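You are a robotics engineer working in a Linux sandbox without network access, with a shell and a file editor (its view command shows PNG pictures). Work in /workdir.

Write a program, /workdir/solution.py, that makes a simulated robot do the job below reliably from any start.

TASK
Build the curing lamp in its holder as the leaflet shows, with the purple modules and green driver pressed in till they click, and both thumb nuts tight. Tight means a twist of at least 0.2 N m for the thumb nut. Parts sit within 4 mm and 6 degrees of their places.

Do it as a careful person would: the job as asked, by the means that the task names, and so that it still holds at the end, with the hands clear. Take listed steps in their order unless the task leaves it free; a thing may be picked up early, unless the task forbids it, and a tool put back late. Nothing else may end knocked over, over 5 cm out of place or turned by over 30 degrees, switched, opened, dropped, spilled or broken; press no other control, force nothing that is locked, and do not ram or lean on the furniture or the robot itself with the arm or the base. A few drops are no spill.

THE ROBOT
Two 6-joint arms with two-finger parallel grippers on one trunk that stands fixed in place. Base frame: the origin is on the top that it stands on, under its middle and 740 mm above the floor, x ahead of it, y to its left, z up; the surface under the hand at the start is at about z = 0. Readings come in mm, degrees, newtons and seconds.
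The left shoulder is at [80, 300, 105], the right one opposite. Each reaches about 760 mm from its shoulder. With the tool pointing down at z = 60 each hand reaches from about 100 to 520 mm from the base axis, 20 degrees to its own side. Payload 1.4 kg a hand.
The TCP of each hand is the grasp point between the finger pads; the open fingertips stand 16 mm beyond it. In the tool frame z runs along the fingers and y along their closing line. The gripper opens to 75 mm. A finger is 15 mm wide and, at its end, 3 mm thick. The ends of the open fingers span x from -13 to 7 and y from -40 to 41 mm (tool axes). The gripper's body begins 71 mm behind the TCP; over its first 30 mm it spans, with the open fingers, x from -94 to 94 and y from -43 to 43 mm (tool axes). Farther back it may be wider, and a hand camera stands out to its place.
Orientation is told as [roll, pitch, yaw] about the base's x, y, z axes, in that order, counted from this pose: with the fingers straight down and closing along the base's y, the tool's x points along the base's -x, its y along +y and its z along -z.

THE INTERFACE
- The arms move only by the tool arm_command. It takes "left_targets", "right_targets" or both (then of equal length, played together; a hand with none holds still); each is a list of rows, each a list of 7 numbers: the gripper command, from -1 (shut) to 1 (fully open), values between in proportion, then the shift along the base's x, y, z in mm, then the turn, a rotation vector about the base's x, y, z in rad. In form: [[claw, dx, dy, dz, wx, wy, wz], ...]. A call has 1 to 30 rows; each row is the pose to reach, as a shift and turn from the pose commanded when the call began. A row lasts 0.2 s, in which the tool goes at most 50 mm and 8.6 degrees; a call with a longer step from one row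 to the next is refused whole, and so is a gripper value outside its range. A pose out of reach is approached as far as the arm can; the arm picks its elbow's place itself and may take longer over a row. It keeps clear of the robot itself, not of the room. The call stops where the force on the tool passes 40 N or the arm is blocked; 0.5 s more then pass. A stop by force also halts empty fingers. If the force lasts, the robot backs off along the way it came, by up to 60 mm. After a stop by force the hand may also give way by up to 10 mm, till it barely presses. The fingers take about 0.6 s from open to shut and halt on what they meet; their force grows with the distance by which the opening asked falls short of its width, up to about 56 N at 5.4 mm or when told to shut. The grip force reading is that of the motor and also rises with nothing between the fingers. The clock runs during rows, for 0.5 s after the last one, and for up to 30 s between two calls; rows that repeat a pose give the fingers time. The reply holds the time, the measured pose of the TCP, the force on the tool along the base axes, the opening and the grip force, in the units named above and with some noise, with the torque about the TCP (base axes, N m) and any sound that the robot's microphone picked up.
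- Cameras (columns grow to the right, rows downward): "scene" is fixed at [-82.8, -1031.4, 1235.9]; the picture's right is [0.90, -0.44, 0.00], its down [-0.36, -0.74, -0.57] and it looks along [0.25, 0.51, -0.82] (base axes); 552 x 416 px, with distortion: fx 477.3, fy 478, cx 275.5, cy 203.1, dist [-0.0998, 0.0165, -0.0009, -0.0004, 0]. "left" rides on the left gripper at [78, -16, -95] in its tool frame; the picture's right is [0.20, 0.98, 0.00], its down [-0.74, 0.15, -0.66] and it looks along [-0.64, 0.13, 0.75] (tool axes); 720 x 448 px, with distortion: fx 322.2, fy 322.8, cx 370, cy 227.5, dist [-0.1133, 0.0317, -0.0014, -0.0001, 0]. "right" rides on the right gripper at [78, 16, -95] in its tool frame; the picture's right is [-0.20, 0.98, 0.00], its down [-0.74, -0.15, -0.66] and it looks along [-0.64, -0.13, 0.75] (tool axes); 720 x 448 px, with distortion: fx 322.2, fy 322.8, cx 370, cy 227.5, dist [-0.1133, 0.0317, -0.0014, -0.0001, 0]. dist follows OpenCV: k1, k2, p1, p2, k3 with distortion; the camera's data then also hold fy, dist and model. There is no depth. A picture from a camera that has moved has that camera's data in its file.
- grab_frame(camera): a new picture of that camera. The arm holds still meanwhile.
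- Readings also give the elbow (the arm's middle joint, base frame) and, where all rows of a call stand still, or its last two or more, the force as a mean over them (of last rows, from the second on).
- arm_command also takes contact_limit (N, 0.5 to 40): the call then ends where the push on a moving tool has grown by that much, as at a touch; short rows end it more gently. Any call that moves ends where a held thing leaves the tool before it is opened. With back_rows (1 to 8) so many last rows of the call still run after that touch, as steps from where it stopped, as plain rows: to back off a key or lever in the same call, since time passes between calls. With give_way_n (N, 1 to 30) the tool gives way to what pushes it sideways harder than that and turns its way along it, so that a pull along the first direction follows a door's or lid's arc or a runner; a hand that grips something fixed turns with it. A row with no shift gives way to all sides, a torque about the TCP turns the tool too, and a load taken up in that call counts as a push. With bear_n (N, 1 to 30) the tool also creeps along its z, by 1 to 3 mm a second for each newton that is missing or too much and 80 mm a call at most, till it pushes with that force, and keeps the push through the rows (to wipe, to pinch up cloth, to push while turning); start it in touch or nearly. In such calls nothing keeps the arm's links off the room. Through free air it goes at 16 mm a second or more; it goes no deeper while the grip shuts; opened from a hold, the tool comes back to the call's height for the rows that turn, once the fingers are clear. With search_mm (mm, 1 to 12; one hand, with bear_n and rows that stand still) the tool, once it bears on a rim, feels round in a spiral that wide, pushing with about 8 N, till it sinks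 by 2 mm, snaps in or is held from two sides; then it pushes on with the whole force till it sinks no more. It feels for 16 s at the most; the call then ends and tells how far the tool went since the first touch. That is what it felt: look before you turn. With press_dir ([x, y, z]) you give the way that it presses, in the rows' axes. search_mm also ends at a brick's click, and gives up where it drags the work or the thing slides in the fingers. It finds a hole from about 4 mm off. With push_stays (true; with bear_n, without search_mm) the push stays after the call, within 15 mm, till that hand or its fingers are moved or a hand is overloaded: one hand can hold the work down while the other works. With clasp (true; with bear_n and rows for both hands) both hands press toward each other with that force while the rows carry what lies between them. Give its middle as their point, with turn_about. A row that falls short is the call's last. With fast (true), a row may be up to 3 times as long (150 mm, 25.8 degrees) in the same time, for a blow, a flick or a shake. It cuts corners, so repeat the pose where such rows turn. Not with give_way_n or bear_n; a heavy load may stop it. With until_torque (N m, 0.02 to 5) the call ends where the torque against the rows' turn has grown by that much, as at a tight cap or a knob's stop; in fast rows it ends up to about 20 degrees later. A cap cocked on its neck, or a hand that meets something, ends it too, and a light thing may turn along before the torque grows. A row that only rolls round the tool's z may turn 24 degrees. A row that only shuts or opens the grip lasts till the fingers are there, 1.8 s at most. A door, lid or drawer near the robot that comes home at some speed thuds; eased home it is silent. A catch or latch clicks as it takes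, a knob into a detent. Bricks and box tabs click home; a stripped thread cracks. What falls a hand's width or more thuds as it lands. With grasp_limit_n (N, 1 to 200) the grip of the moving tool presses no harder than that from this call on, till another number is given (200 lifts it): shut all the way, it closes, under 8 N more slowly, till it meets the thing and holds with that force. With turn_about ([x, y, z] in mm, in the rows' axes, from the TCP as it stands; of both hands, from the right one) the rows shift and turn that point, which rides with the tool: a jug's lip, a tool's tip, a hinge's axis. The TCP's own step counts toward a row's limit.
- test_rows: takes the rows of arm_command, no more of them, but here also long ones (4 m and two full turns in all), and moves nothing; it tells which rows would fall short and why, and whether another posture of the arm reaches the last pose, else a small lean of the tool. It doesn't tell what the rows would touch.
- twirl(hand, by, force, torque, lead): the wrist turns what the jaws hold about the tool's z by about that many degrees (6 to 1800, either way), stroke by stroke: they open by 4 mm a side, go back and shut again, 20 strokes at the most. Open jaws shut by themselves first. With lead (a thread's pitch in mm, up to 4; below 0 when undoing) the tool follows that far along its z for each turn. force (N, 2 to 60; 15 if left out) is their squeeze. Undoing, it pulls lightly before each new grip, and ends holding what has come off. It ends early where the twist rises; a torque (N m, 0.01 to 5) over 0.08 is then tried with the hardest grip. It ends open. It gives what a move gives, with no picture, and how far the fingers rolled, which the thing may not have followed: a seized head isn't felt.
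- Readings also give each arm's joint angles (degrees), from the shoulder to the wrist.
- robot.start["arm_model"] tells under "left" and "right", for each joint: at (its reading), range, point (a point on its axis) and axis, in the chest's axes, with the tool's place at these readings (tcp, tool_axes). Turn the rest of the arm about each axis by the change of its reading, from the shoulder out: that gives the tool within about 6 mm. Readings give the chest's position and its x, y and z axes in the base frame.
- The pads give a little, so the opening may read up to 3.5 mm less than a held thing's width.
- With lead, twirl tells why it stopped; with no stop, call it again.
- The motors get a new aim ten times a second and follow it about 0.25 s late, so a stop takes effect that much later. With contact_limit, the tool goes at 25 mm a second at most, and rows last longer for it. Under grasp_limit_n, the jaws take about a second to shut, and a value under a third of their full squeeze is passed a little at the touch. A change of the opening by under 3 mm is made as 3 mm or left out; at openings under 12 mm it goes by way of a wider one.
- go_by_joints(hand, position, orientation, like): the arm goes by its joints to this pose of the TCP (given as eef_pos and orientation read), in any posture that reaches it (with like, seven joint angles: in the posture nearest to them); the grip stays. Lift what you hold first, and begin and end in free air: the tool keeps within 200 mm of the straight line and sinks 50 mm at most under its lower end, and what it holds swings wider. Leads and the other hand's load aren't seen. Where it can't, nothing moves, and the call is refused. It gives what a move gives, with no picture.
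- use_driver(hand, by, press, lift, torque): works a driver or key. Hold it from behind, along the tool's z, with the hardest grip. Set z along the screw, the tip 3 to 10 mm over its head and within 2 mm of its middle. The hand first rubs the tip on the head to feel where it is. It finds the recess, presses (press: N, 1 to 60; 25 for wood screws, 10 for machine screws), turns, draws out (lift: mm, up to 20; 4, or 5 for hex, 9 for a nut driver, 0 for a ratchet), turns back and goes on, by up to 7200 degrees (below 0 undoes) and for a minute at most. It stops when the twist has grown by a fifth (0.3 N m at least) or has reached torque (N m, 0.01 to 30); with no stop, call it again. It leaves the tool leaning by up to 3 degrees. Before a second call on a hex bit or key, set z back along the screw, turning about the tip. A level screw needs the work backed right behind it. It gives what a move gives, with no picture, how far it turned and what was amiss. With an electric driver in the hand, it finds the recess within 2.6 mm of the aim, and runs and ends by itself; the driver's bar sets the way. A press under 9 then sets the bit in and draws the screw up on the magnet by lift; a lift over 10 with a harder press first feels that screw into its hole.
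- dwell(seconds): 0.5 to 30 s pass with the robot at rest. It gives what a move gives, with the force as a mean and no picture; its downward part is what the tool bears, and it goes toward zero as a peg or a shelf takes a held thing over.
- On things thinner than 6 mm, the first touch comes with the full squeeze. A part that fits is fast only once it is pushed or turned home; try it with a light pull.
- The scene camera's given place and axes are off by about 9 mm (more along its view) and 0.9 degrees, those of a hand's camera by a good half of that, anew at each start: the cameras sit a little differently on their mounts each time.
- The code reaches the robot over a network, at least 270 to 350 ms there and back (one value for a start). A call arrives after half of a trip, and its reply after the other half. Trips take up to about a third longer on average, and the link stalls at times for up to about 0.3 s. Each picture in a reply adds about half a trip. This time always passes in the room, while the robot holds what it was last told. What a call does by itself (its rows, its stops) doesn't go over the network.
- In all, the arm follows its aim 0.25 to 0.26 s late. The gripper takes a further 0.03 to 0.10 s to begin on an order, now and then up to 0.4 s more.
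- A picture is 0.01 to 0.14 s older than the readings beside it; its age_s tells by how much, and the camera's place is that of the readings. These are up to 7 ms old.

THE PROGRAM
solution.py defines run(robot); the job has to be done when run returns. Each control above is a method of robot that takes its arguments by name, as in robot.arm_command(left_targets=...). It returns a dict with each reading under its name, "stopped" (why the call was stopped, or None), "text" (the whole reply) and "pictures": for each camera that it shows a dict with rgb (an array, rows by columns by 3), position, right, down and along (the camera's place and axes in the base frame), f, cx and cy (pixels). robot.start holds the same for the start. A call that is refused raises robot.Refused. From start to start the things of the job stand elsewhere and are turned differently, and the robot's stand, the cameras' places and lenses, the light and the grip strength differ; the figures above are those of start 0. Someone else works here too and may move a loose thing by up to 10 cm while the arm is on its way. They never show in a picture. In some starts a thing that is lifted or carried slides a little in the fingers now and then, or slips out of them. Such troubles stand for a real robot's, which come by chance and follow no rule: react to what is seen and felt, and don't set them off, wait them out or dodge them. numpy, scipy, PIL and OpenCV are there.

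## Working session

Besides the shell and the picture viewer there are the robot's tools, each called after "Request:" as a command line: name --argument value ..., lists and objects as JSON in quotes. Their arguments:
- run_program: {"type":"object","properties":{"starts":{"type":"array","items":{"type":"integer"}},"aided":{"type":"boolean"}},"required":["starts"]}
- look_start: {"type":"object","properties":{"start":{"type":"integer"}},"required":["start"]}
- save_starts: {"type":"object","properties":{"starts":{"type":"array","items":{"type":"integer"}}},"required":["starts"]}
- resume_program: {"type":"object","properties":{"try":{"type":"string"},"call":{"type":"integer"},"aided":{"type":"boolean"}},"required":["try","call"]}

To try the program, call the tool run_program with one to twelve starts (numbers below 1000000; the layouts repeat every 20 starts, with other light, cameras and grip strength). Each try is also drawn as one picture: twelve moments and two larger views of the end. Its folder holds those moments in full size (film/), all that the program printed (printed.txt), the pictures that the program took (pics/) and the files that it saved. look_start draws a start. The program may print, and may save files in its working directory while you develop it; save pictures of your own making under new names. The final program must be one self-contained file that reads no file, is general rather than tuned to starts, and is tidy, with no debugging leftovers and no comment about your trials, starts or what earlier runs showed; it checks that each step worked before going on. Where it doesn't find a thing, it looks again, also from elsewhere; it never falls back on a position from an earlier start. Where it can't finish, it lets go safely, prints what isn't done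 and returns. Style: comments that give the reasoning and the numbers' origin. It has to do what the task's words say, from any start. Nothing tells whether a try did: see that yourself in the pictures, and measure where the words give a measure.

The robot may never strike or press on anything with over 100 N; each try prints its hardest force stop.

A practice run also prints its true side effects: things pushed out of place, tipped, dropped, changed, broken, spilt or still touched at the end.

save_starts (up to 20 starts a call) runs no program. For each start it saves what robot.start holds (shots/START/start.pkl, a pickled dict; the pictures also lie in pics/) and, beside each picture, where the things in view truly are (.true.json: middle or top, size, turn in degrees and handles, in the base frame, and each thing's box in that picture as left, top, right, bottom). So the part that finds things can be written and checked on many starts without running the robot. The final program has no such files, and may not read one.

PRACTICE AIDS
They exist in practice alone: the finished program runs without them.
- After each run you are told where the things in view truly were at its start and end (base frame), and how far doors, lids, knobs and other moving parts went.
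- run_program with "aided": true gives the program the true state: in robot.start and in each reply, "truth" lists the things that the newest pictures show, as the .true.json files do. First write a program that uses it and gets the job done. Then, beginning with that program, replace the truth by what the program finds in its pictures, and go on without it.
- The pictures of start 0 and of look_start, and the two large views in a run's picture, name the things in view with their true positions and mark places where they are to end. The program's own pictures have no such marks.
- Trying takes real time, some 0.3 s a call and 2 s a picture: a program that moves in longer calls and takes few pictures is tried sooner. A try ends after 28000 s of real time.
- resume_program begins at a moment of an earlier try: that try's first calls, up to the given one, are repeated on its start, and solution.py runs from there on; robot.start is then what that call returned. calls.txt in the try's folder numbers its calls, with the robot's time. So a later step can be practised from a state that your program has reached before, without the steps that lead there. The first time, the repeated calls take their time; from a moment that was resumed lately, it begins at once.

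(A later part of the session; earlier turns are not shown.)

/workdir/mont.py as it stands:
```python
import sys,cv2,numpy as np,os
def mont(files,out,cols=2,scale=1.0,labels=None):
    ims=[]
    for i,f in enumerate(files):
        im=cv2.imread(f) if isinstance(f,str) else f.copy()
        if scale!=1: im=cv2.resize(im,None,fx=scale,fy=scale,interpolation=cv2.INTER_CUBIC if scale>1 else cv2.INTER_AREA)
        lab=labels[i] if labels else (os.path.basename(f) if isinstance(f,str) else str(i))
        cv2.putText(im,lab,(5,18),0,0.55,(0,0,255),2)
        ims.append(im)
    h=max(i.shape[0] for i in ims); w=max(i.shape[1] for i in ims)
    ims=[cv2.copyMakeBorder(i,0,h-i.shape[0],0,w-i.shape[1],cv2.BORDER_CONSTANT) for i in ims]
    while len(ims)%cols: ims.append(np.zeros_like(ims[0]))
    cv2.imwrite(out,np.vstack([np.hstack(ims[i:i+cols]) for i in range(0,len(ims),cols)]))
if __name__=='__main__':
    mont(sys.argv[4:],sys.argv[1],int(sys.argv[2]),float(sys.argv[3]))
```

```bash
cd /workdir/runs/004_start0/pics; ls; F=($(ls *_right.png)); python3 /workdir/mont.py /workdir/v/a.png 2 1 ${F[1]} ${F[5]} ${F[7]} ${F[8]} ${F[13]} ${F[14]} ${F[19]} ${F[-1]}; cd ../../004_start3/pics;  python3 /workdir/mont.py /workdir/v/b.png 2 1 ${F[1]} ${F[7]} ${F[13]} ${F[19]} ${F[-3]} ${F[-1]}
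```

```text
000_left.json
000_left.png
000_right.json
000_right.png
000_scene.json
000_scene.png
212_right.json
212_right.png
214_right.json
214_right.png
216_right.json
216_right.png
218_right.json
218_right.png
221_right.json
221_right.png
223_right.json
223_right.png
225_right.json
225_right.png
227_right.json
227_right.png
229_right.json
229_right.png
231_right.json
231_right.png
234_right.json
234_right.png
236_right.json
236_right.png
238_right.json
238_right.png
240_right.json
240_right.png
242_right.json
242_right.png
244_right.json
244_right.png
247_right.json
247_right.png
249_right.json
249_right.png
251_right.json
251_right.png
253_right.json
253_right.png
255_right.json
255_right.png
257_right.json
257_right.png
259_right.json
259_right.png
261_right.json
261_right.png
264_right.json
264_right.png
267_right.json
267_right.png
269_right.json
269_right.png
271_right.json
271_right.png
273_right.json
273_right.png
275_right.json
275_right.png
276_scene.json
276_scene.png[ WARN:0@0.084] global loadsave.cpp:275 findDecoder imread_('275_right.png'): can't open/read file: check file path/integrity
Traceback (most recent call last):
  File "/workdir/mont.py", line 15, in <module>
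    mont(sys.argv[4:],sys.argv[1],int(sys.argv[2]),float(sys.argv[3]))
    ~~~~^^^^^^^^^^^^^^^^^^^^^^^^^^^^^^^^^^^^^^^^^^^^^^^^^^^^^^^^^^^^^^
  File "/workdir/mont.py", line 10, in mont
    h=max(i.shape[0] for i in ims); w=max(i.shape[1] for i in ims)
  File "/workdir/mont.py", line 10, in <genexpr>
    h=max(i.shape[0] for i in ims); w=max(i.shape[1] for i in ims)
          ^^^^^^^
AttributeError: 'NoneType' object has no attribute 'shape'
```

View /workdir/v/a.png

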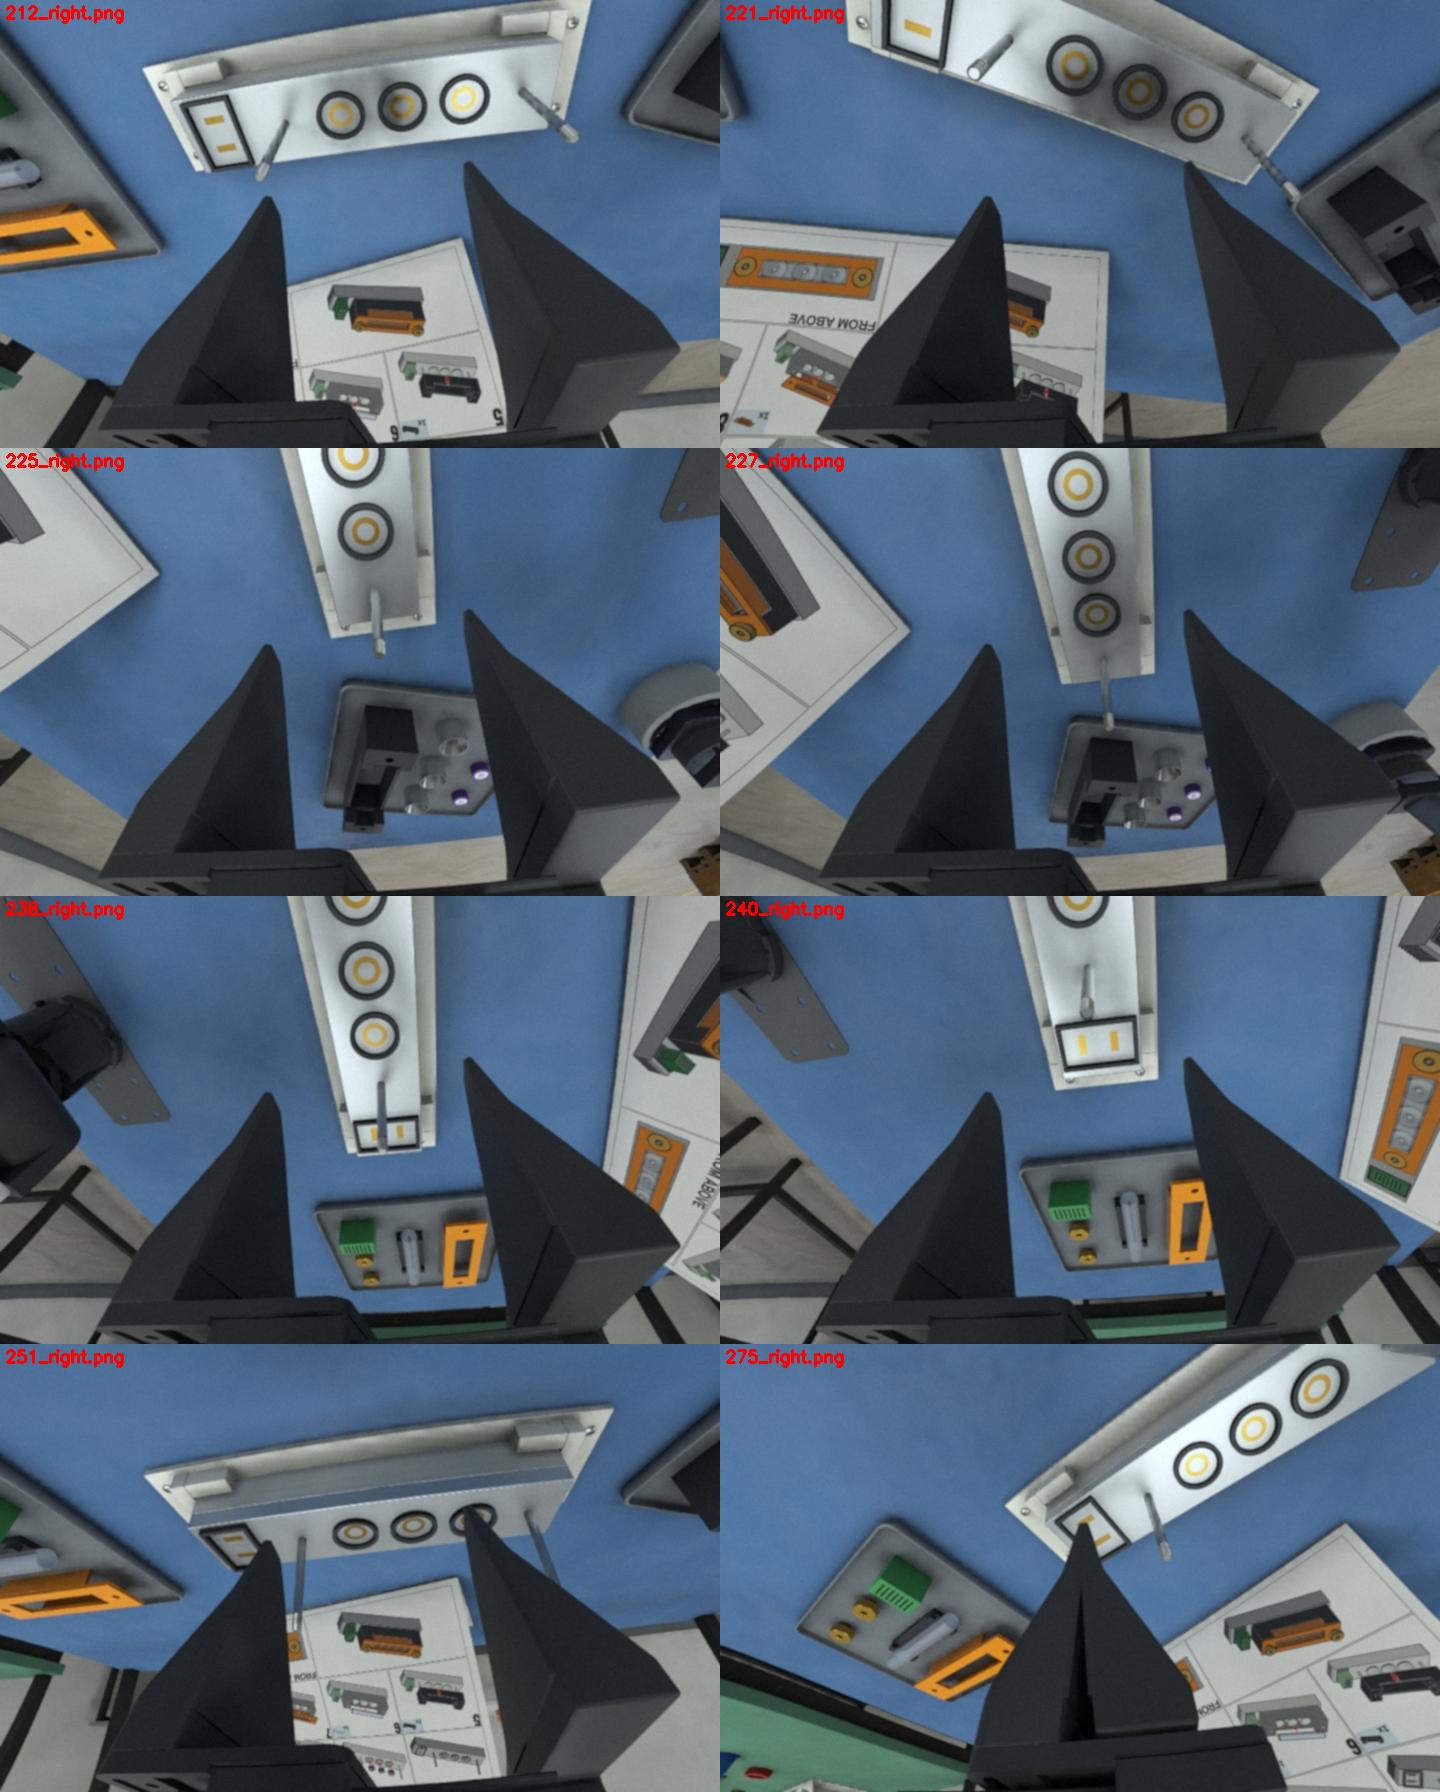

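View /workdir/v/b.png

```text
The path /workdir/v/b.png does not exist. Please provide a valid path.
```

```bash
cd /workdir; cat > crop.py <<'EOF'
import sys,cv2,numpy as np
def crop(f,x0,y0,x1,y1,s,gamma=1.0,grid=True):
    im=cv2.imread(f) if isinstance(f,str) else f
    c=im[y0:y1,x0:x1]
    if gamma!=1: c=(255*(c/255.)**gamma).astype(np.uint8)
    c=cv2.resize(c,None,fx=s,fy=s,interpolation=cv2.INTER_CUBIC)
    if grid:
        for x in range((x0//20+1)*20,x1,20):
            X=int((x-x0+.5)*s); cv2.line(c,(X,0),(X,6),(0,0,255)); cv2.putText(c,str(x),(X-12,18),0,.38,(0,0,255),1)
        for y in range((y0//20+1)*20,y1,20):
            Y=int((y-y0+.5)*s); cv2.line(c,(0,Y),(6,Y),(0,0,255)); cv2.putText(c,str(y),(8,Y+4),0,.38,(0,0,255),1)
    return c
if __name__=='__main__':
    a=sys.argv
    cv2.imwrite(a[1],crop(a[2],*map(int,a[3:7]),float(a[7]),float(a[8]) if len(a)>8 else 1))
EOF
python3 -c "
from crop import *
from mont import mont
a=crop('runs/004_start0/pics/212_right.png',130,0,600,200,3)
b=crop('runs/004_start0/pics/251_right.png',130,50,620,300,2.88)
mont([a,b],'v/a.png',1,labels=['',''])"
```

```text
(no output)
```

View /workdir/v/a.png

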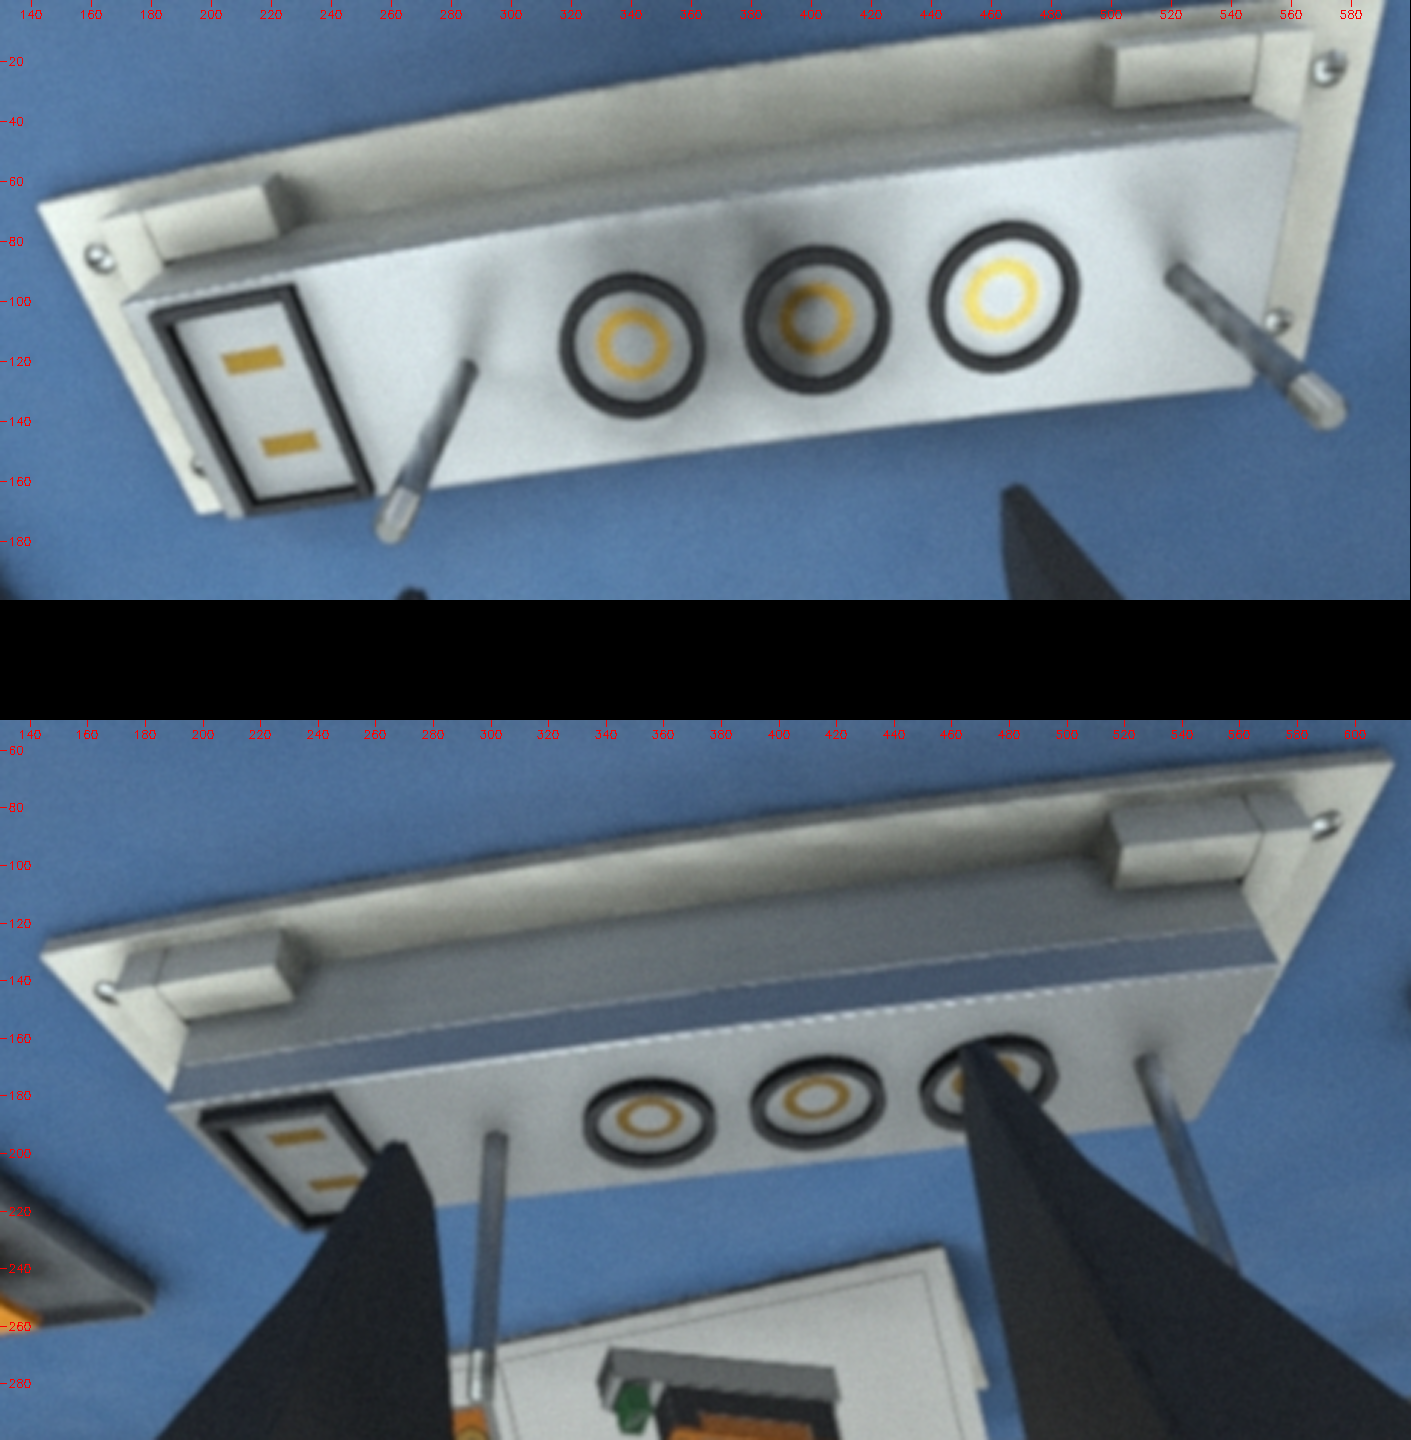

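```bash
cd /workdir; cat > vis0.py <<'EOF'
import numpy as np, cv2, pickle
from scipy.spatial.transform import Rotation as Rot
np.set_printoptions(precision=2,suppress=True,linewidth=200)
class Cam:
    def __init__(s,p):
        s.rgb=p['rgb']; s.pos=np.array(p['position'],float)
        s.R=Rot.from_matrix(np.array([p['right'],p['down'],p['along']]).T).as_matrix()  # cam->world
        s.f=np.array([p['f'],p.get('fy',p['f'])]); s.c=np.array([p['cx'],p['cy']]); s.dist=np.array(p['dist'],float)
    def moved(s,x):
        import copy
        c=copy.copy(s); c.pos=s.pos+x[:3]; c.R=Rot.from_rotvec(x[3:6]).as_matrix()@s.R; return c
    def dis(s,n):
        k1,k2,p1,p2,k3=s.dist; x,y=n[...,0],n[...,1]; r=x*x+y*y
        g=1+r*(k1+r*(k2+r*k3))
        return np.stack([x*g+2*p1*x*y+p2*(r+2*x*x),y*g+p1*(r+2*y*y)+2*p2*x*y],-1)
    def proj(s,P):
        q=(np.asarray(P,float)-s.pos)@s.R
        return s.dis(q[...,:2]/np.maximum(q[...,2:],1))*s.f+s.c
    def ray(s,uv):
        d=(np.asarray(uv,float)-s.c)/s.f; n=d.copy()
        for _ in range(12): n=n+d-s.dis(n)
        return np.concatenate([n,np.ones(n.shape[:-1]+(1,))],-1)@s.R.T
    def plane(s,uv,z):
        r=s.ray(uv); return s.pos+r*((z-s.pos[2])/r[...,2:])
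def tri(cams,uvs):
    A=np.zeros((3,3));b=np.zeros(3)
    for c,uv in zip(cams,uvs):
        r=c.ray(uv);r/=np.linalg.norm(r);M=np.eye(3)-np.outer(r,r);A+=M;b+=M@c.pos
    P=np.linalg.solve(A,b)
    return P,np.array([np.linalg.norm(c.proj(P)-uv) for c,uv in zip(cams,uvs)])
def pics(run,cam=None):
    L=pickle.load(open(run+'/log.pkl','rb'))
    return [l for l in L if l[0]=='pic' and (cam is None or l[1]==cam)]
EOF
python3 -c "
from vis0 import *
P=pics('runs/004_start0','right')
a=Cam(P[0][4]);b=Cam(P[18][4])
for n,u,v in [('ring0',(340.5,114.5),(355,187.5)),('ring1',(401.5,106),(413,180.5)),('pad1',(213.5,119.5),(232,194.5)),('pad2',(226,147.5),(246,211)),('c1',(170.5,100),(187,184)),('c2',(562.5,42),(573,133.5)),('c3',(546.5,128),(545,187.5)),('h1',(142,68),(143,132)),('stud0',(286,122),(301.5,194)),('stud1',(521.5,90),(528,167)),('tip0',(259.5,176),(296.5,284)),('scr1',(162.5,85.5),(166.5,144)),('scr2',(572.5,22.5),(590,86)),('fr1',(180,104),(198,188)),('fr2',(227.5,95),(245,181))]:
    print(n,*tri([a,b],[u,v]), a.plane(u,38))
print(a.plane((464,98),38))
"
```

```text
ring0 [ 301.44 -318.7    51.48] [1.45 1.38] [ 306.52 -320.08   38.  ]
ring1 [ 303.78 -278.34   52.29] [1.6  1.51] [ 309.29 -277.01   38.  ]
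pad1 [ 285.35 -404.44   50.64] [0.71 0.68] [ 289.16 -411.35   38.  ]
pad2 [ 306.69 -405.53   51.16] [0.55 0.52] [ 311.98 -412.93   38.  ]
c1 [ 265.71 -426.65   50.68] [0.72 0.7 ] [ 268.37 -434.95   38.  ]
c2 [ 282.49 -177.23   52.44] [0.81 0.75] [ 286.52 -169.46   38.  ]
c3 [ 336.59 -181.07   54.23] [0.42 0.38] [ 345.51 -172.78   38.  ]
h1 [ 246.76 -461.24   10.61] [0.77 0.79] [ 244.1  -441.96   38.  ]
stud0 [ 298.52 -356.62   51.03] [1.89 1.81] [ 303.34 -359.93   38.  ]
stud1 [ 306.68 -200.89   54.63] [0.48 0.44] [ 313.38 -194.     38.  ]
tip0 [ 299.43 -357.73  117.14] [2.68 2.27] [ 341.74 -397.93   38.  ]
scr1 [ 262.35 -453.83    9.95] [0.45 0.45] [ 257.94 -434.75   38.  ]
scr2 [ 281.43 -151.89   14.73] [0.88 0.86] [ 276.05 -164.74   38.  ]
fr1 [ 269.3  -420.16   52.91] [0.65 0.63] [ 272.69 -429.7    38.  ]
fr2 [ 271.71 -385.98   53.01] [1.08 1.06] [ 275.33 -392.81   38.  ]
[ 311.93 -233.76   38.  ]
```

```bash
cd /workdir; cat > edge0.py <<'EOF'
from vis0 import *
from scipy.optimize import least_squares
LUM=np.array([1,1,1.])/3; GOLD=np.array([.6,.4,-1.]); BLUE=np.array([-1.,0,1])
class E:
    """edge samples: P point, T tangent, N direction toward the side where channel W is larger"""
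    def __init__(s): s.P=[];s.T=[];s.N=[];s.W=[];s.G=[];s.V=[]
    def add(s,P,T,N,W,g,V=None):
        P=np.atleast_2d(P);n=len(P)
        s.P.append(P);s.T.append(np.broadcast_to(T,(n,3)));s.N.append(np.broadcast_to(N,(n,3)));s.W.append(np.broadcast_to(W,(n,3)));s.G+= [g]*n
        s.V.append(np.ones(n,bool) if V is None else np.broadcast_to(V,(n,)))
    def line(s,a,b,N,W,g,n=10,V=None):
        a=np.array(a,float);b=np.array(b,float);t=((np.arange(n)+.5)/n)[:,None]
        s.add(a+(b-a)*t,(b-a)/np.linalg.norm(b-a),np.array(N,float),W,g,V)
    def circle(s,c,r,sign,W,g,n=24,vis=None):
        a=np.arange(n)*2*np.pi/n;u=np.c_[np.cos(a),np.sin(a),0*a];P=np.array(c)+r*u
        s.add(P,np.c_[-np.sin(a),np.cos(a),0*a],sign*u,W,g,None if vis is None else vis(P,u))
    def done(s):
        for k in 'PTNWV': setattr(s,k,np.concatenate(getattr(s,k)))
        s.G=np.array(s.G); return s
def normals(cam,e):
    uv=cam.proj(e.P);t=cam.proj(e.P+.2*e.T)-uv;n=np.c_[-t[:,1],t[:,0]];n/=np.linalg.norm(n,axis=1)[:,None]+1e-9
    n*=np.where(np.sum(n*(cam.proj(e.P+.2*e.N)-uv),1)<0,-1,1)[:,None]
    return uv,n
def search(img,uv,n,W,rng,absol=False):
    s=np.arange(-rng-1,rng+1.01,.25); t=np.c_[-n[:,1],n[:,0]]
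    prof=0
    for o in (-1.5,0,1.5):
        p=(uv[:,None]+s[None,:,None]*n[:,None]+o*t[:,None]).astype(np.float32)
        prof=prof+np.einsum('ijk,ik->ij',cv2.remap(img,p[...,0],p[...,1],cv2.INTER_CUBIC,borderMode=cv2.BORDER_REPLICATE),W)/3
    g=prof[:,6:]-prof[:,:-6]; s=s[3:-3]
    if absol: g=np.abs(g)
    pk=(g[:,1:-1]>=g[:,:-2])&(g[:,1:-1]>g[:,2:])
    sc=np.where(pk,g[:,1:-1]*np.exp(-.5*(s[1:-1]/rng)**2),-1)
    k=sc.argmax(1)+1;i=np.arange(len(k))
    a,b,c=g[i,k-1],g[i,k],g[i,k+1]
    d=s[k]+.25*np.clip(.5*(a-c)/(a-2*b+c-1e-9),-.5,.5)
    h,w=img.shape[:2]
    ok=(sc.max(1)>0)&(uv[:,0]>4)&(uv[:,0]<w-5)&(uv[:,1]>4)&(uv[:,1]<h-5)
    return d,np.where(ok,b,0)
def draw(cam,e,use=None,s=2,meas=None,box=None,gamma=1):
    im=cam.rgb[:,:,::-1]
    if gamma!=1: im=(255*(im/255.)**gamma).astype(np.uint8)
    im=cv2.resize(im,None,fx=s,fy=s,interpolation=cv2.INTER_CUBIC)
    uv=cam.proj(e.P)
    for i in np.where(e.V)[0]:
        if np.abs(uv[i]).max()<2000: cv2.circle(im,tuple(np.round(((uv[i]+.5)*s-.5)*8).astype(int)),8,(0,255,0) if use is not None and use[i] else (0,0,255),-1,cv2.LINE_AA,3)
    if box is not None: im=im[int(box[1]*s):int(box[3]*s),int(box[0]*s):int(box[2]*s)]
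    return im
EOF
cat > ba_base.py <<'EOF'
from edge0 import *
from mont import mont
G0=dict(zt=47,y0=20,pitch=40,gro=8,gri=5,ro=15.5,ri=12.5,rh=3,dy=-106,fxo=26,fyo=17,fxi=22.5,fyi=13.5,fh=3,px=11,pa=3,pb=6,hx=46,hy=155,hz=6,sy=78,sr=3)
def model(g,eye):
    e=E();zt=g['zt']
    for k in (-1,0,1):
        y=g['y0']+k*g['pitch']
        e.circle([0,y,zt+.2],g['gro'],-1,GOLD,'gro');e.circle([0,y,zt+.2],g['gri'],1,GOLD,'gri',16)
        near=lambda P,u: np.sum((eye-P)*u,1)>0
        far=lambda P,u: ~near(P,u)
        e.circle([0,y,zt],g['ro'],1,LUM,'ro',32,near);e.circle([0,y,zt+g['rh']],g['ro'],1,LUM,'rot',32,far)
        e.circle([0,y,zt],g['ri'],-1,LUM,'ri',32,far);e.circle([0,y,zt+g['rh']],g['ri'],-1,LUM,'rit',32,near)
    def rect(c,a,b,z,sign,W,name,n,sel=None):
        for N,p,q in (([1,0,0],(a,-b),(a,b)),([-1,0,0],(-a,-b),(-a,b)),([0,1,0],(-a,b),(a,b)),([0,-1,0],(-a,-b),(a,-b))):
            p=np.array([c[0]+p[0],c[1]+p[1],z]);q=np.array([c[0]+q[0],c[1]+q[1],z]);N=np.array(N)
            nr=(eye-p)@N>0
            k=.12*(q-p) if np.linalg.norm(q-p)<100 else .02*(q-p)
            e.line(p+k,q-k,sign*N,W,name,n[0] if N[0] else n[1],None if sel is None else nr==sel)
    rect((0,g['dy']),g['fxo'],g['fyo'],zt,1,LUM,'fo',(6,10),True)
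    rect((0,g['dy']),g['fxo'],g['fyo'],zt+g['fh'],1,LUM,'fot',(6,10),False)
    rect((0,g['dy']),g['fxi'],g['fyi'],zt,-1,LUM,'fi',(6,10),False)
    rect((0,g['dy']),g['fxi'],g['fyi'],zt+g['fh'],-1,LUM,'fit',(6,10),True)
    for sx in (-1,1): rect((sx*g['px'],g['dy']),g['pa'],g['pb'],zt+.2,-1,GOLD,'pad',(4,2))
    rect((0,0),28,125,zt,1,BLUE,'top',(40,10),False)
    rect((0,0),g['hx'],g['hy'],g['hz'],1,BLUE,'hold',(40,12),False)
    rect((0,0),g['hx'],g['hy'],0,1,BLUE,'holdb',(40,12),True)
    return e.done()
def fingermask(cam):
    g=cv2.GaussianBlur(cam.rgb.max(2),(0,0),1.5)
    m=np.zeros(g.shape,np.uint8)
    cv2.fillPoly(m,[np.array([[268,185],[292,215],[305,448],[80,448],[130,335]]),np.array([[468,148],[452,180],[495,448],[700,448],[700,340]])],1)
    return m
def fit_pose(cam,g,rngs=(30,20,12,8,5,3,2,2)):
    img=cam.rgb.astype(np.float32);m=fingermask(cam)
    for r in rngs:
        e=model(g,cam.pos);uv,n=normals(cam,e)
        d,st=search(img,uv,n,e.W,r)
        ij=np.clip(np.round(uv).astype(int),0,[719,447])
        use=e.V&(st>8)&(m[ij[:,1],ij[:,0]]==0)
        tg=uv+d[:,None]*n
        f=lambda x: np.sum((cam.moved(x*[1,1,1,.005,.005,.005]).proj(e.P[use])-tg[use])*n[use],1)
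        x=least_squares(f,np.zeros(6),loss='cauchy',f_scale=max(.4,r/5)).x
        cam=cam.moved(x*[1,1,1,.005,.005,.005])
    res=np.sum((cam.proj(e.P)-tg)*n,1)
    return cam,e,use&(np.abs(res)<1.5),tg,n,res
def gold_init(cam,g):
    """shift/turn the camera so that gold blobs meet the model"""
    im=cv2.GaussianBlur(cam.rgb.astype(np.float32),(0,0),1)
    gd=im@GOLD
    m=((gd>25)&(im[...,1]>.68*im[...,0])).astype(np.uint8)
    n,lab,st,ce=cv2.connectedComponentsWithStats(m)
    pts=cam.plane(ce[1:][st[1:,4]>25],g['zt'])[:,:2]
    M=np.array([[0,g['y0']+k*g['pitch']] for k in(-1,0,1)]+[[-g['px'],g['dy']],[g['px'],g['dy']]])
    best=(1e9,)
    for yaw in np.radians(np.arange(-8,9,1)):
        Rz=Rot.from_rotvec([0,0,yaw]).as_matrix()[:2,:2]
        q=(pts-cam.pos[:2])@Rz.T+cam.pos[:2]
        for p in q:
            for mm in M:
                t=mm-p
                if np.linalg.norm(t)>22: continue
                c=np.minimum(np.linalg.norm((q+t)[:,None]-M[None],axis=2).min(0),8).sum()+.05*np.linalg.norm(t)+2*abs(yaw)
                if c<best[0]: best=(c,yaw,t)
    return cam if len(best)==1 else cam.moved(np.r_[best[2],0,0,0,best[1]])
if __name__=='__main__':
    g=dict(G0);C=[];meta=[]
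    for run in ('runs/004_start0','runs/004_start3'):
        for l in pics(run,'right'):
            if l[2]!='base': continue
            c=Cam(l[4]);c.pos=c.pos-[310,-300,0];meta.append((run,l[3],c))
            C.append(gold_init(c,g))
    keys=[k for k in g if k not in('sy','sr','hz')]
    for it in range(3):
        F=[fit_pose(c,g,(12,8,5,3) if it==0 else (5,3,2)) for c in C]
        good=[i for i,f in enumerate(F) if f[2].sum()>150]
        print([int(f[2].sum()) for f in F])
        # Gauss-Newton over geometry with the poses eliminated
        for rep in range(3):
            H=np.eye(len(keys))*.01;b=np.zeros(len(keys));keep=[]
            for i in good:
                cam,e,use,tg,n,res=F[i]
                r=lambda cam,g: np.sum((cam.proj(model(g,F[i][0].pos).P[use])-tg[use])*n[use],1)
                r0=r(cam,g);w=1/np.sqrt(1+(r0/.5)**2)
                Jp=np.array([(np.sum((cam.moved(np.eye(6)[k]*1e-4).proj(e.P[use])-cam.proj(e.P[use]))*n[use],1))/1e-4 for k in range(6)]).T*w[:,None]
                Jg=np.array([(r(cam,{**g,k:g[k]+.01})-r0)/.01 for k in keys]).T*w[:,None]
                Pp=np.linalg.pinv(Jp);Jg2=Jg-Jp@(Pp@Jg);r2=r0*w-Jp@(Pp@(r0*w))
                H+=Jg2.T@Jg2;b+=Jg2.T@r2
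            dg=-np.linalg.solve(H,b)
            for k,v in zip(keys,dg): g[k]+=v
        C=[f[0] for f in F]
        print({k:round(float(v),2) for k,v in g.items()})
    F=[fit_pose(c,g,(3,2)) for c in C]
    for f,m in zip(F,meta):
        c0=m[2];c=f[0]
        print(m[0][-1],np.array(m[1]['right_joint angles']),int(f[2].sum()),round(float(np.std(f[5][f[2]])),2),'dpos',c.pos-c0.pos,'drot',np.degrees(Rot.from_matrix(c.R@c0.R.T).as_rotvec()))
    pickle.dump((g,[(m[0],m[1],m[2].pos,m[2].R,f[0].pos,f[0].R,int(f[2].sum())) for f,m in zip(F,meta)]),open('ba1.pkl','wb'))
    mont([draw(F[i][0],F[i][1],F[i][2],2,box=(0,0,720,300)) for i in (0,18,7,30)],'v/a.png',1)
EOF
time python3 ba_base.py
```

```text
[511, 437, 461, 420, 391, 335, 203, 367, 375, 394, 504, 371, 376, 159, 463, 384, 489, 418, 317, 309, 350, 321, 410, 126, 377, 465, 438, 451, 407, 461, 367, 237, 379, 416, 448, 465, 349, 356, 132, 460, 362, 468, 409, 319, 279, 337, 286, 388, 203, 409]
{'zt': 46.23, 'y0': 20.34, 'pitch': 40.4, 'gro': 7.87, 'gri': 4.95, 'ro': 16.01, 'ri': 12.87, 'rh': 3.67, 'dy': -106.3, 'fxo': 25.99, 'fyo': 16.79, 'fxi': 23.16, 'fyi': 14.16, 'fh': 4.2, 'px': 10.7, 'pa': 2.48, 'pb': 6.56, 'hx': 46.08, 'hy': 156.32, 'hz': 6.0, 'sy': 78.0, 'sr': 3.0}
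[488, 450, 460, 442, 425, 337, 203, 368, 375, 416, 480, 387, 383, 163, 466, 398, 487, 438, 348, 333, 361, 343, 420, 125, 385, 475, 437, 463, 439, 479, 368, 239, 386, 419, 434, 475, 364, 363, 135, 478, 372, 476, 437, 356, 327, 360, 347, 397, 216, 414]
{'zt': 46.1, 'y0': 20.17, 'pitch': 40.4, 'gro': 7.87, 'gri': 4.96, 'ro': 16.01, 'ri': 12.89, 'rh': 3.77, 'dy': -106.22, 'fxo': 25.91, 'fyo': 16.65, 'fxi': 23.2, 'fyi': 14.27, 'fh': 4.58, 'px': 10.61, 'pa': 2.36, 'pb': 6.84, 'hx': 45.66, 'hy': 156.24, 'hz': 6.0, 'sy': 78.0, 'sr': 3.0}
[484, 445, 456, 449, 421, 337, 202, 369, 375, 406, 481, 385, 382, 161, 465, 397, 487, 439, 348, 336, 363, 343, 420, 127, 386, 475, 444, 480, 439, 468, 358, 238, 385, 417, 427, 475, 362, 365, 134, 477, 368, 476, 437, 356, 329, 355, 348, 393, 215, 424]
{'zt': 46.11, 'y0': 20.05, 'pitch': 40.39, 'gro': 7.87, 'gri': 4.96, 'ro': 16.0, 'ri': 12.89, 'rh': 3.79, 'dy': -106.28, 'fxo': 25.91, 'fyo': 16.63, 'fxi': 23.2, 'fyi': 14.27, 'fh': 4.6, 'px': 10.61, 'pa': 2.36, 'pb': 6.9, 'hx': 45.58, 'hy': 156.11, 'hz': 6.0, 'sy': 78.0, 'sr': 3.0}
0 [ 0.2  3.3  0.  92.3 84.  90.   0.4] 484 0.2 dpos [  8.43 -10.3   -4.71] drot [0.62 0.56 3.9 ]
0 [ 0.3 10.8  0.  87.  82.2 90.   0.5] 443 0.23 dpos [  7.17 -10.63  -4.64] drot [0.66 0.3  3.88]
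0 [10.9 10.6  0.  87.2 82.  89.9 10.8] 452 0.27 dpos [  7.91 -11.37  -5.01] drot [0.39 0.41 3.72]
0 [-14.2  11.3   0.   86.4  82.2  90.2 -14. ] 451 0.39 dpos [  7.94 -10.2   -4.81] drot [0.72 0.26 3.84]
0 [  3.9   8.7   0.   89.8  81.8  89.9 -25.7] 420 0.29 dpos [10.14 -7.6  -5.67] drot [0.73 0.29 3.57]
0 [ 15.1   4.9   0.   94.   81.4  90.  -44.6] 337 0.21 dpos [10.78 -2.67 -6.1 ] drot [0.53 0.52 3.65]
0 [ 26.2   2.1   0.   97.   81.3  90.  -63.3] 202 0.17 dpos [ 9.47  1.75 -6.76] drot [0.24 0.82 3.62]
0 [ 14.8  -2.3   0.  101.4  81.4  90.1 -75.2] 369 0.19 dpos [ 8.77  3.68 -6.67] drot [0.32 0.78 3.88]
0 [  3.4  -3.9   0.  102.8  81.4  90.3 -86.5] 375 0.27 dpos [ 8.56  3.38 -7.29] drot [0.75 0.6  3.93]
0 [ 10.1   3.    0.   95.7  81.3  90.1 -35.2] 406 0.22 dpos [11.12 -4.93 -5.63] drot [0.56 0.54 3.58]
0 [ 0.3  4.9  0.  93.9 81.4 90.1  0. ] 481 0.22 dpos [  8.04 -10.58  -4.68] drot [0.7  0.5  3.97]
0 [-6.1  3.3  0.  95.7 81.3 90.  38.3] 384 0.24 dpos [ -0.59 -12.76  -4.59] drot [0.75 0.05 4.03]
0 [ -9.9  -3.1   0.  101.9  81.3  90.   79.5] 382 0.21 dpos [-6.73 -8.65 -4.67] drot [0.66 0.35 3.99]
0 [-26.3   1.7   0.   96.9  81.4  90.1  63.6] 161 0.21 dpos [-6.27 -8.87 -3.74] drot [1.   0.17 3.95]
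0 [  1.4  -3.8   0.  102.6  81.7  89.9  91.1] 464 0.28 dpos [ -5.94 -10.12  -4.91] drot [0.51 0.51 3.71]
0 [-6.   2.4  0.  94.4 83.1 90.  38.9] 396 0.23 dpos [ -0.52 -12.41  -4.78] drot [0.63 0.03 3.97]
0 [-0.3  3.2  0.  93.4 83.4 90.   0.2] 487 0.22 dpos [  8.18 -11.34  -4.55] drot [0.67 0.55 3.56]
0 [ -0.2 -16.8   0.  111.9  75.4  90.1   0.1] 438 0.3 dpos [  7.72 -10.63  -4.04] drot [0.   0.63 3.68]
0 [ -0.3 -32.1   0.  127.8  64.4  89.9  -0.3] 348 0.41 dpos [  7.18 -10.36  -4.89] drot [-0.78  0.37  3.7 ]
0 [ -0.5 -38.9   0.  133.2  61.5  89.7  -0.5] 336 0.42 dpos [  7.49 -10.42  -4.97] drot [-1.12  0.32  3.8 ]
0 [ 31.  -32.6   0.  131.7  60.4 102.   28.7] 361 0.4 dpos [  7.58 -11.96  -5.54] drot [-1.75  0.46  3.7 ]
0 [  0.7 -39.2   0.  133.8  60.5  90.4   0.7] 344 0.43 dpos [  7.6  -10.54  -4.78] drot [-1.19  0.34  3.9 ]
0 [ 20.9 -11.    0.  106.   80.8  91.7  20.9] 420 0.31 dpos [  7.97 -11.09  -4.47] drot [-0.19  0.66  3.69]
0 [13.1 20.8  0.  66.9 87.5 91.2 13.1] 123 0.47 dpos [-88.47 -43.17  73.08] drot [ 13.15 -12.7    8.24]
0 [13.3 17.9  0.  73.2 87.7 90.4 13.3] 386 0.24 dpos [  8.66 -11.4   -4.77] drot [0.17 0.48 3.69]
3 [ 0.3  3.7  0.  91.9 84.  89.9  0.4] 475 0.18 dpos [ 2.5   2.22 -8.09] drot [-0.76 -0.99 -2.28]
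3 [ 0.1 11.3  0.  86.6 82.5 89.9  0.2] 444 0.25 dpos [ 0.64  2.76 -8.66] drot [-0.83 -1.41 -2.3 ]
3 [10.6 11.3  0.  86.5 82.2 89.7 10.5] 480 0.25 dpos [ 1.06  2.5  -9.04] drot [-0.81 -1.66 -2.53]
3 [-14.   11.4   0.   86.5  82.   90.2 -13.8] 438 0.27 dpos [ 2.64  1.57 -7.75] drot [-0.82 -0.73 -2.33]
3 [  3.8   8.6   0.   89.7  81.8  89.7 -25.8] 468 0.21 dpos [-2.71  2.91 -7.22] drot [-0.69 -0.99 -2.62]
3 [ 15.1   5.2   0.   93.7  81.5  89.6 -44.6] 358 0.21 dpos [-8.43  2.18 -6.4 ] drot [-0.65 -1.3  -2.57]
3 [ 26.1   2.3   0.   96.8  81.2  89.8 -63.3] 238 0.18 dpos [-12.21  -0.44  -5.35] drot [-0.71 -1.28 -2.5 ]
3 [ 14.6  -1.9   0.  100.7  81.1  90.  -75.1] 385 0.24 dpos [-11.72   1.06  -3.86] drot [-1.18 -1.03 -2.28]
3 [  3.7  -4.3   0.  103.1  81.1  90.2 -86. ] 417 0.28 dpos [-11.52  -0.8   -4.12] drot [-0.96 -0.78 -2.24]
3 [ 10.    3.1   0.   95.8  81.3  89.9 -34.8] 428 0.34 dpos [ 1.57  3.44 -3.97] drot [-0.94  1.1  -2.54]
3 [ 0.3  4.8  0.  94.  81.4 90.1 -0.4] 475 0.19 dpos [ 1.8   2.3  -8.25] drot [-0.77 -1.05 -2.23]
3 [-6.2  3.2  0.  95.9 81.2 90.  38.5] 362 0.29 dpos [ 4.48 -3.95 -9.17] drot [-0.99 -1.54 -2.16]
3 [ -9.7  -3.4   0.  102.3  81.2  90.1  79.6] 364 0.27 dpos [  4.87 -10.63  -8.71] drot [-1.42 -0.92 -2.17]
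3 [-26.1   1.    0.   98.1  81.1  90.4  63.8] 134 0.67 dpos [  5.   -40.79   5.04] drot [ 7.21 -0.77 -3.24]
3 [  0.9  -4.5   0.  103.5  80.9  89.8  90.7] 477 0.3 dpos [  5.05 -11.25  -8.46] drot [-1.51 -1.26 -2.49]
3 [-6.1  2.   0.  94.5 82.9 90.  39.2] 367 0.2 dpos [ 4.46 -3.88 -9.41] drot [-1.03 -1.6  -2.24]
3 [-0.3  3.2  0.  93.4 83.4 89.9  0.3] 476 0.18 dpos [ 2.41  1.21 -8.39] drot [-0.81 -1.02 -2.6 ]
3 [ -0.1 -16.7   0.  112.   74.9  90.    0. ] 437 0.25 dpos [ 2.31  1.16 -7.63] drot [-0.24 -1.19 -2.66]
3 [ -0.4 -32.    0.  128.2  63.9  89.9  -0.4] 356 0.39 dpos [ 3.02  0.84 -7.07] drot [ 0.25 -1.16 -2.37]
3 [ -0.5 -38.7   0.  133.4  61.4  89.8  -0.3] 329 0.4 dpos [ 3.18  0.57 -7.21] drot [ 0.45 -1.28 -2.32]
3 [ 30.5 -32.4   0.  131.7  60.4 101.4  28.4] 355 0.42 dpos [ 3.81  2.15 -8.75] drot [ 0.4  -2.   -2.46]
3 [  0.2 -39.1   0.  133.5  61.   90.5   0.3] 348 0.43 dpos [ 3.2   0.62 -7.09] drot [ 0.42 -1.33 -2.36]
3 [ 20.6 -10.8   0.  106.   80.8  91.5  20.6] 392 0.26 dpos [ 1.96  2.7  -9.53] drot [-0.68 -1.65 -2.6 ]
3 [13.3 20.2  0.  67.7 87.8 91.4 13.5] 215 0.26 dpos [ 1.23  4.17 -7.43] drot [-0.65 -1.76 -2.32]
3 [13.5 17.2  0.  74.2 87.6 90.6 13.4] 424 0.24 dpos [ 1.21  3.39 -9.14] drot [-0.92 -1.78 -2.48]
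real	0m39.288s
user	0m38.957s
sys	0m0.787s
```

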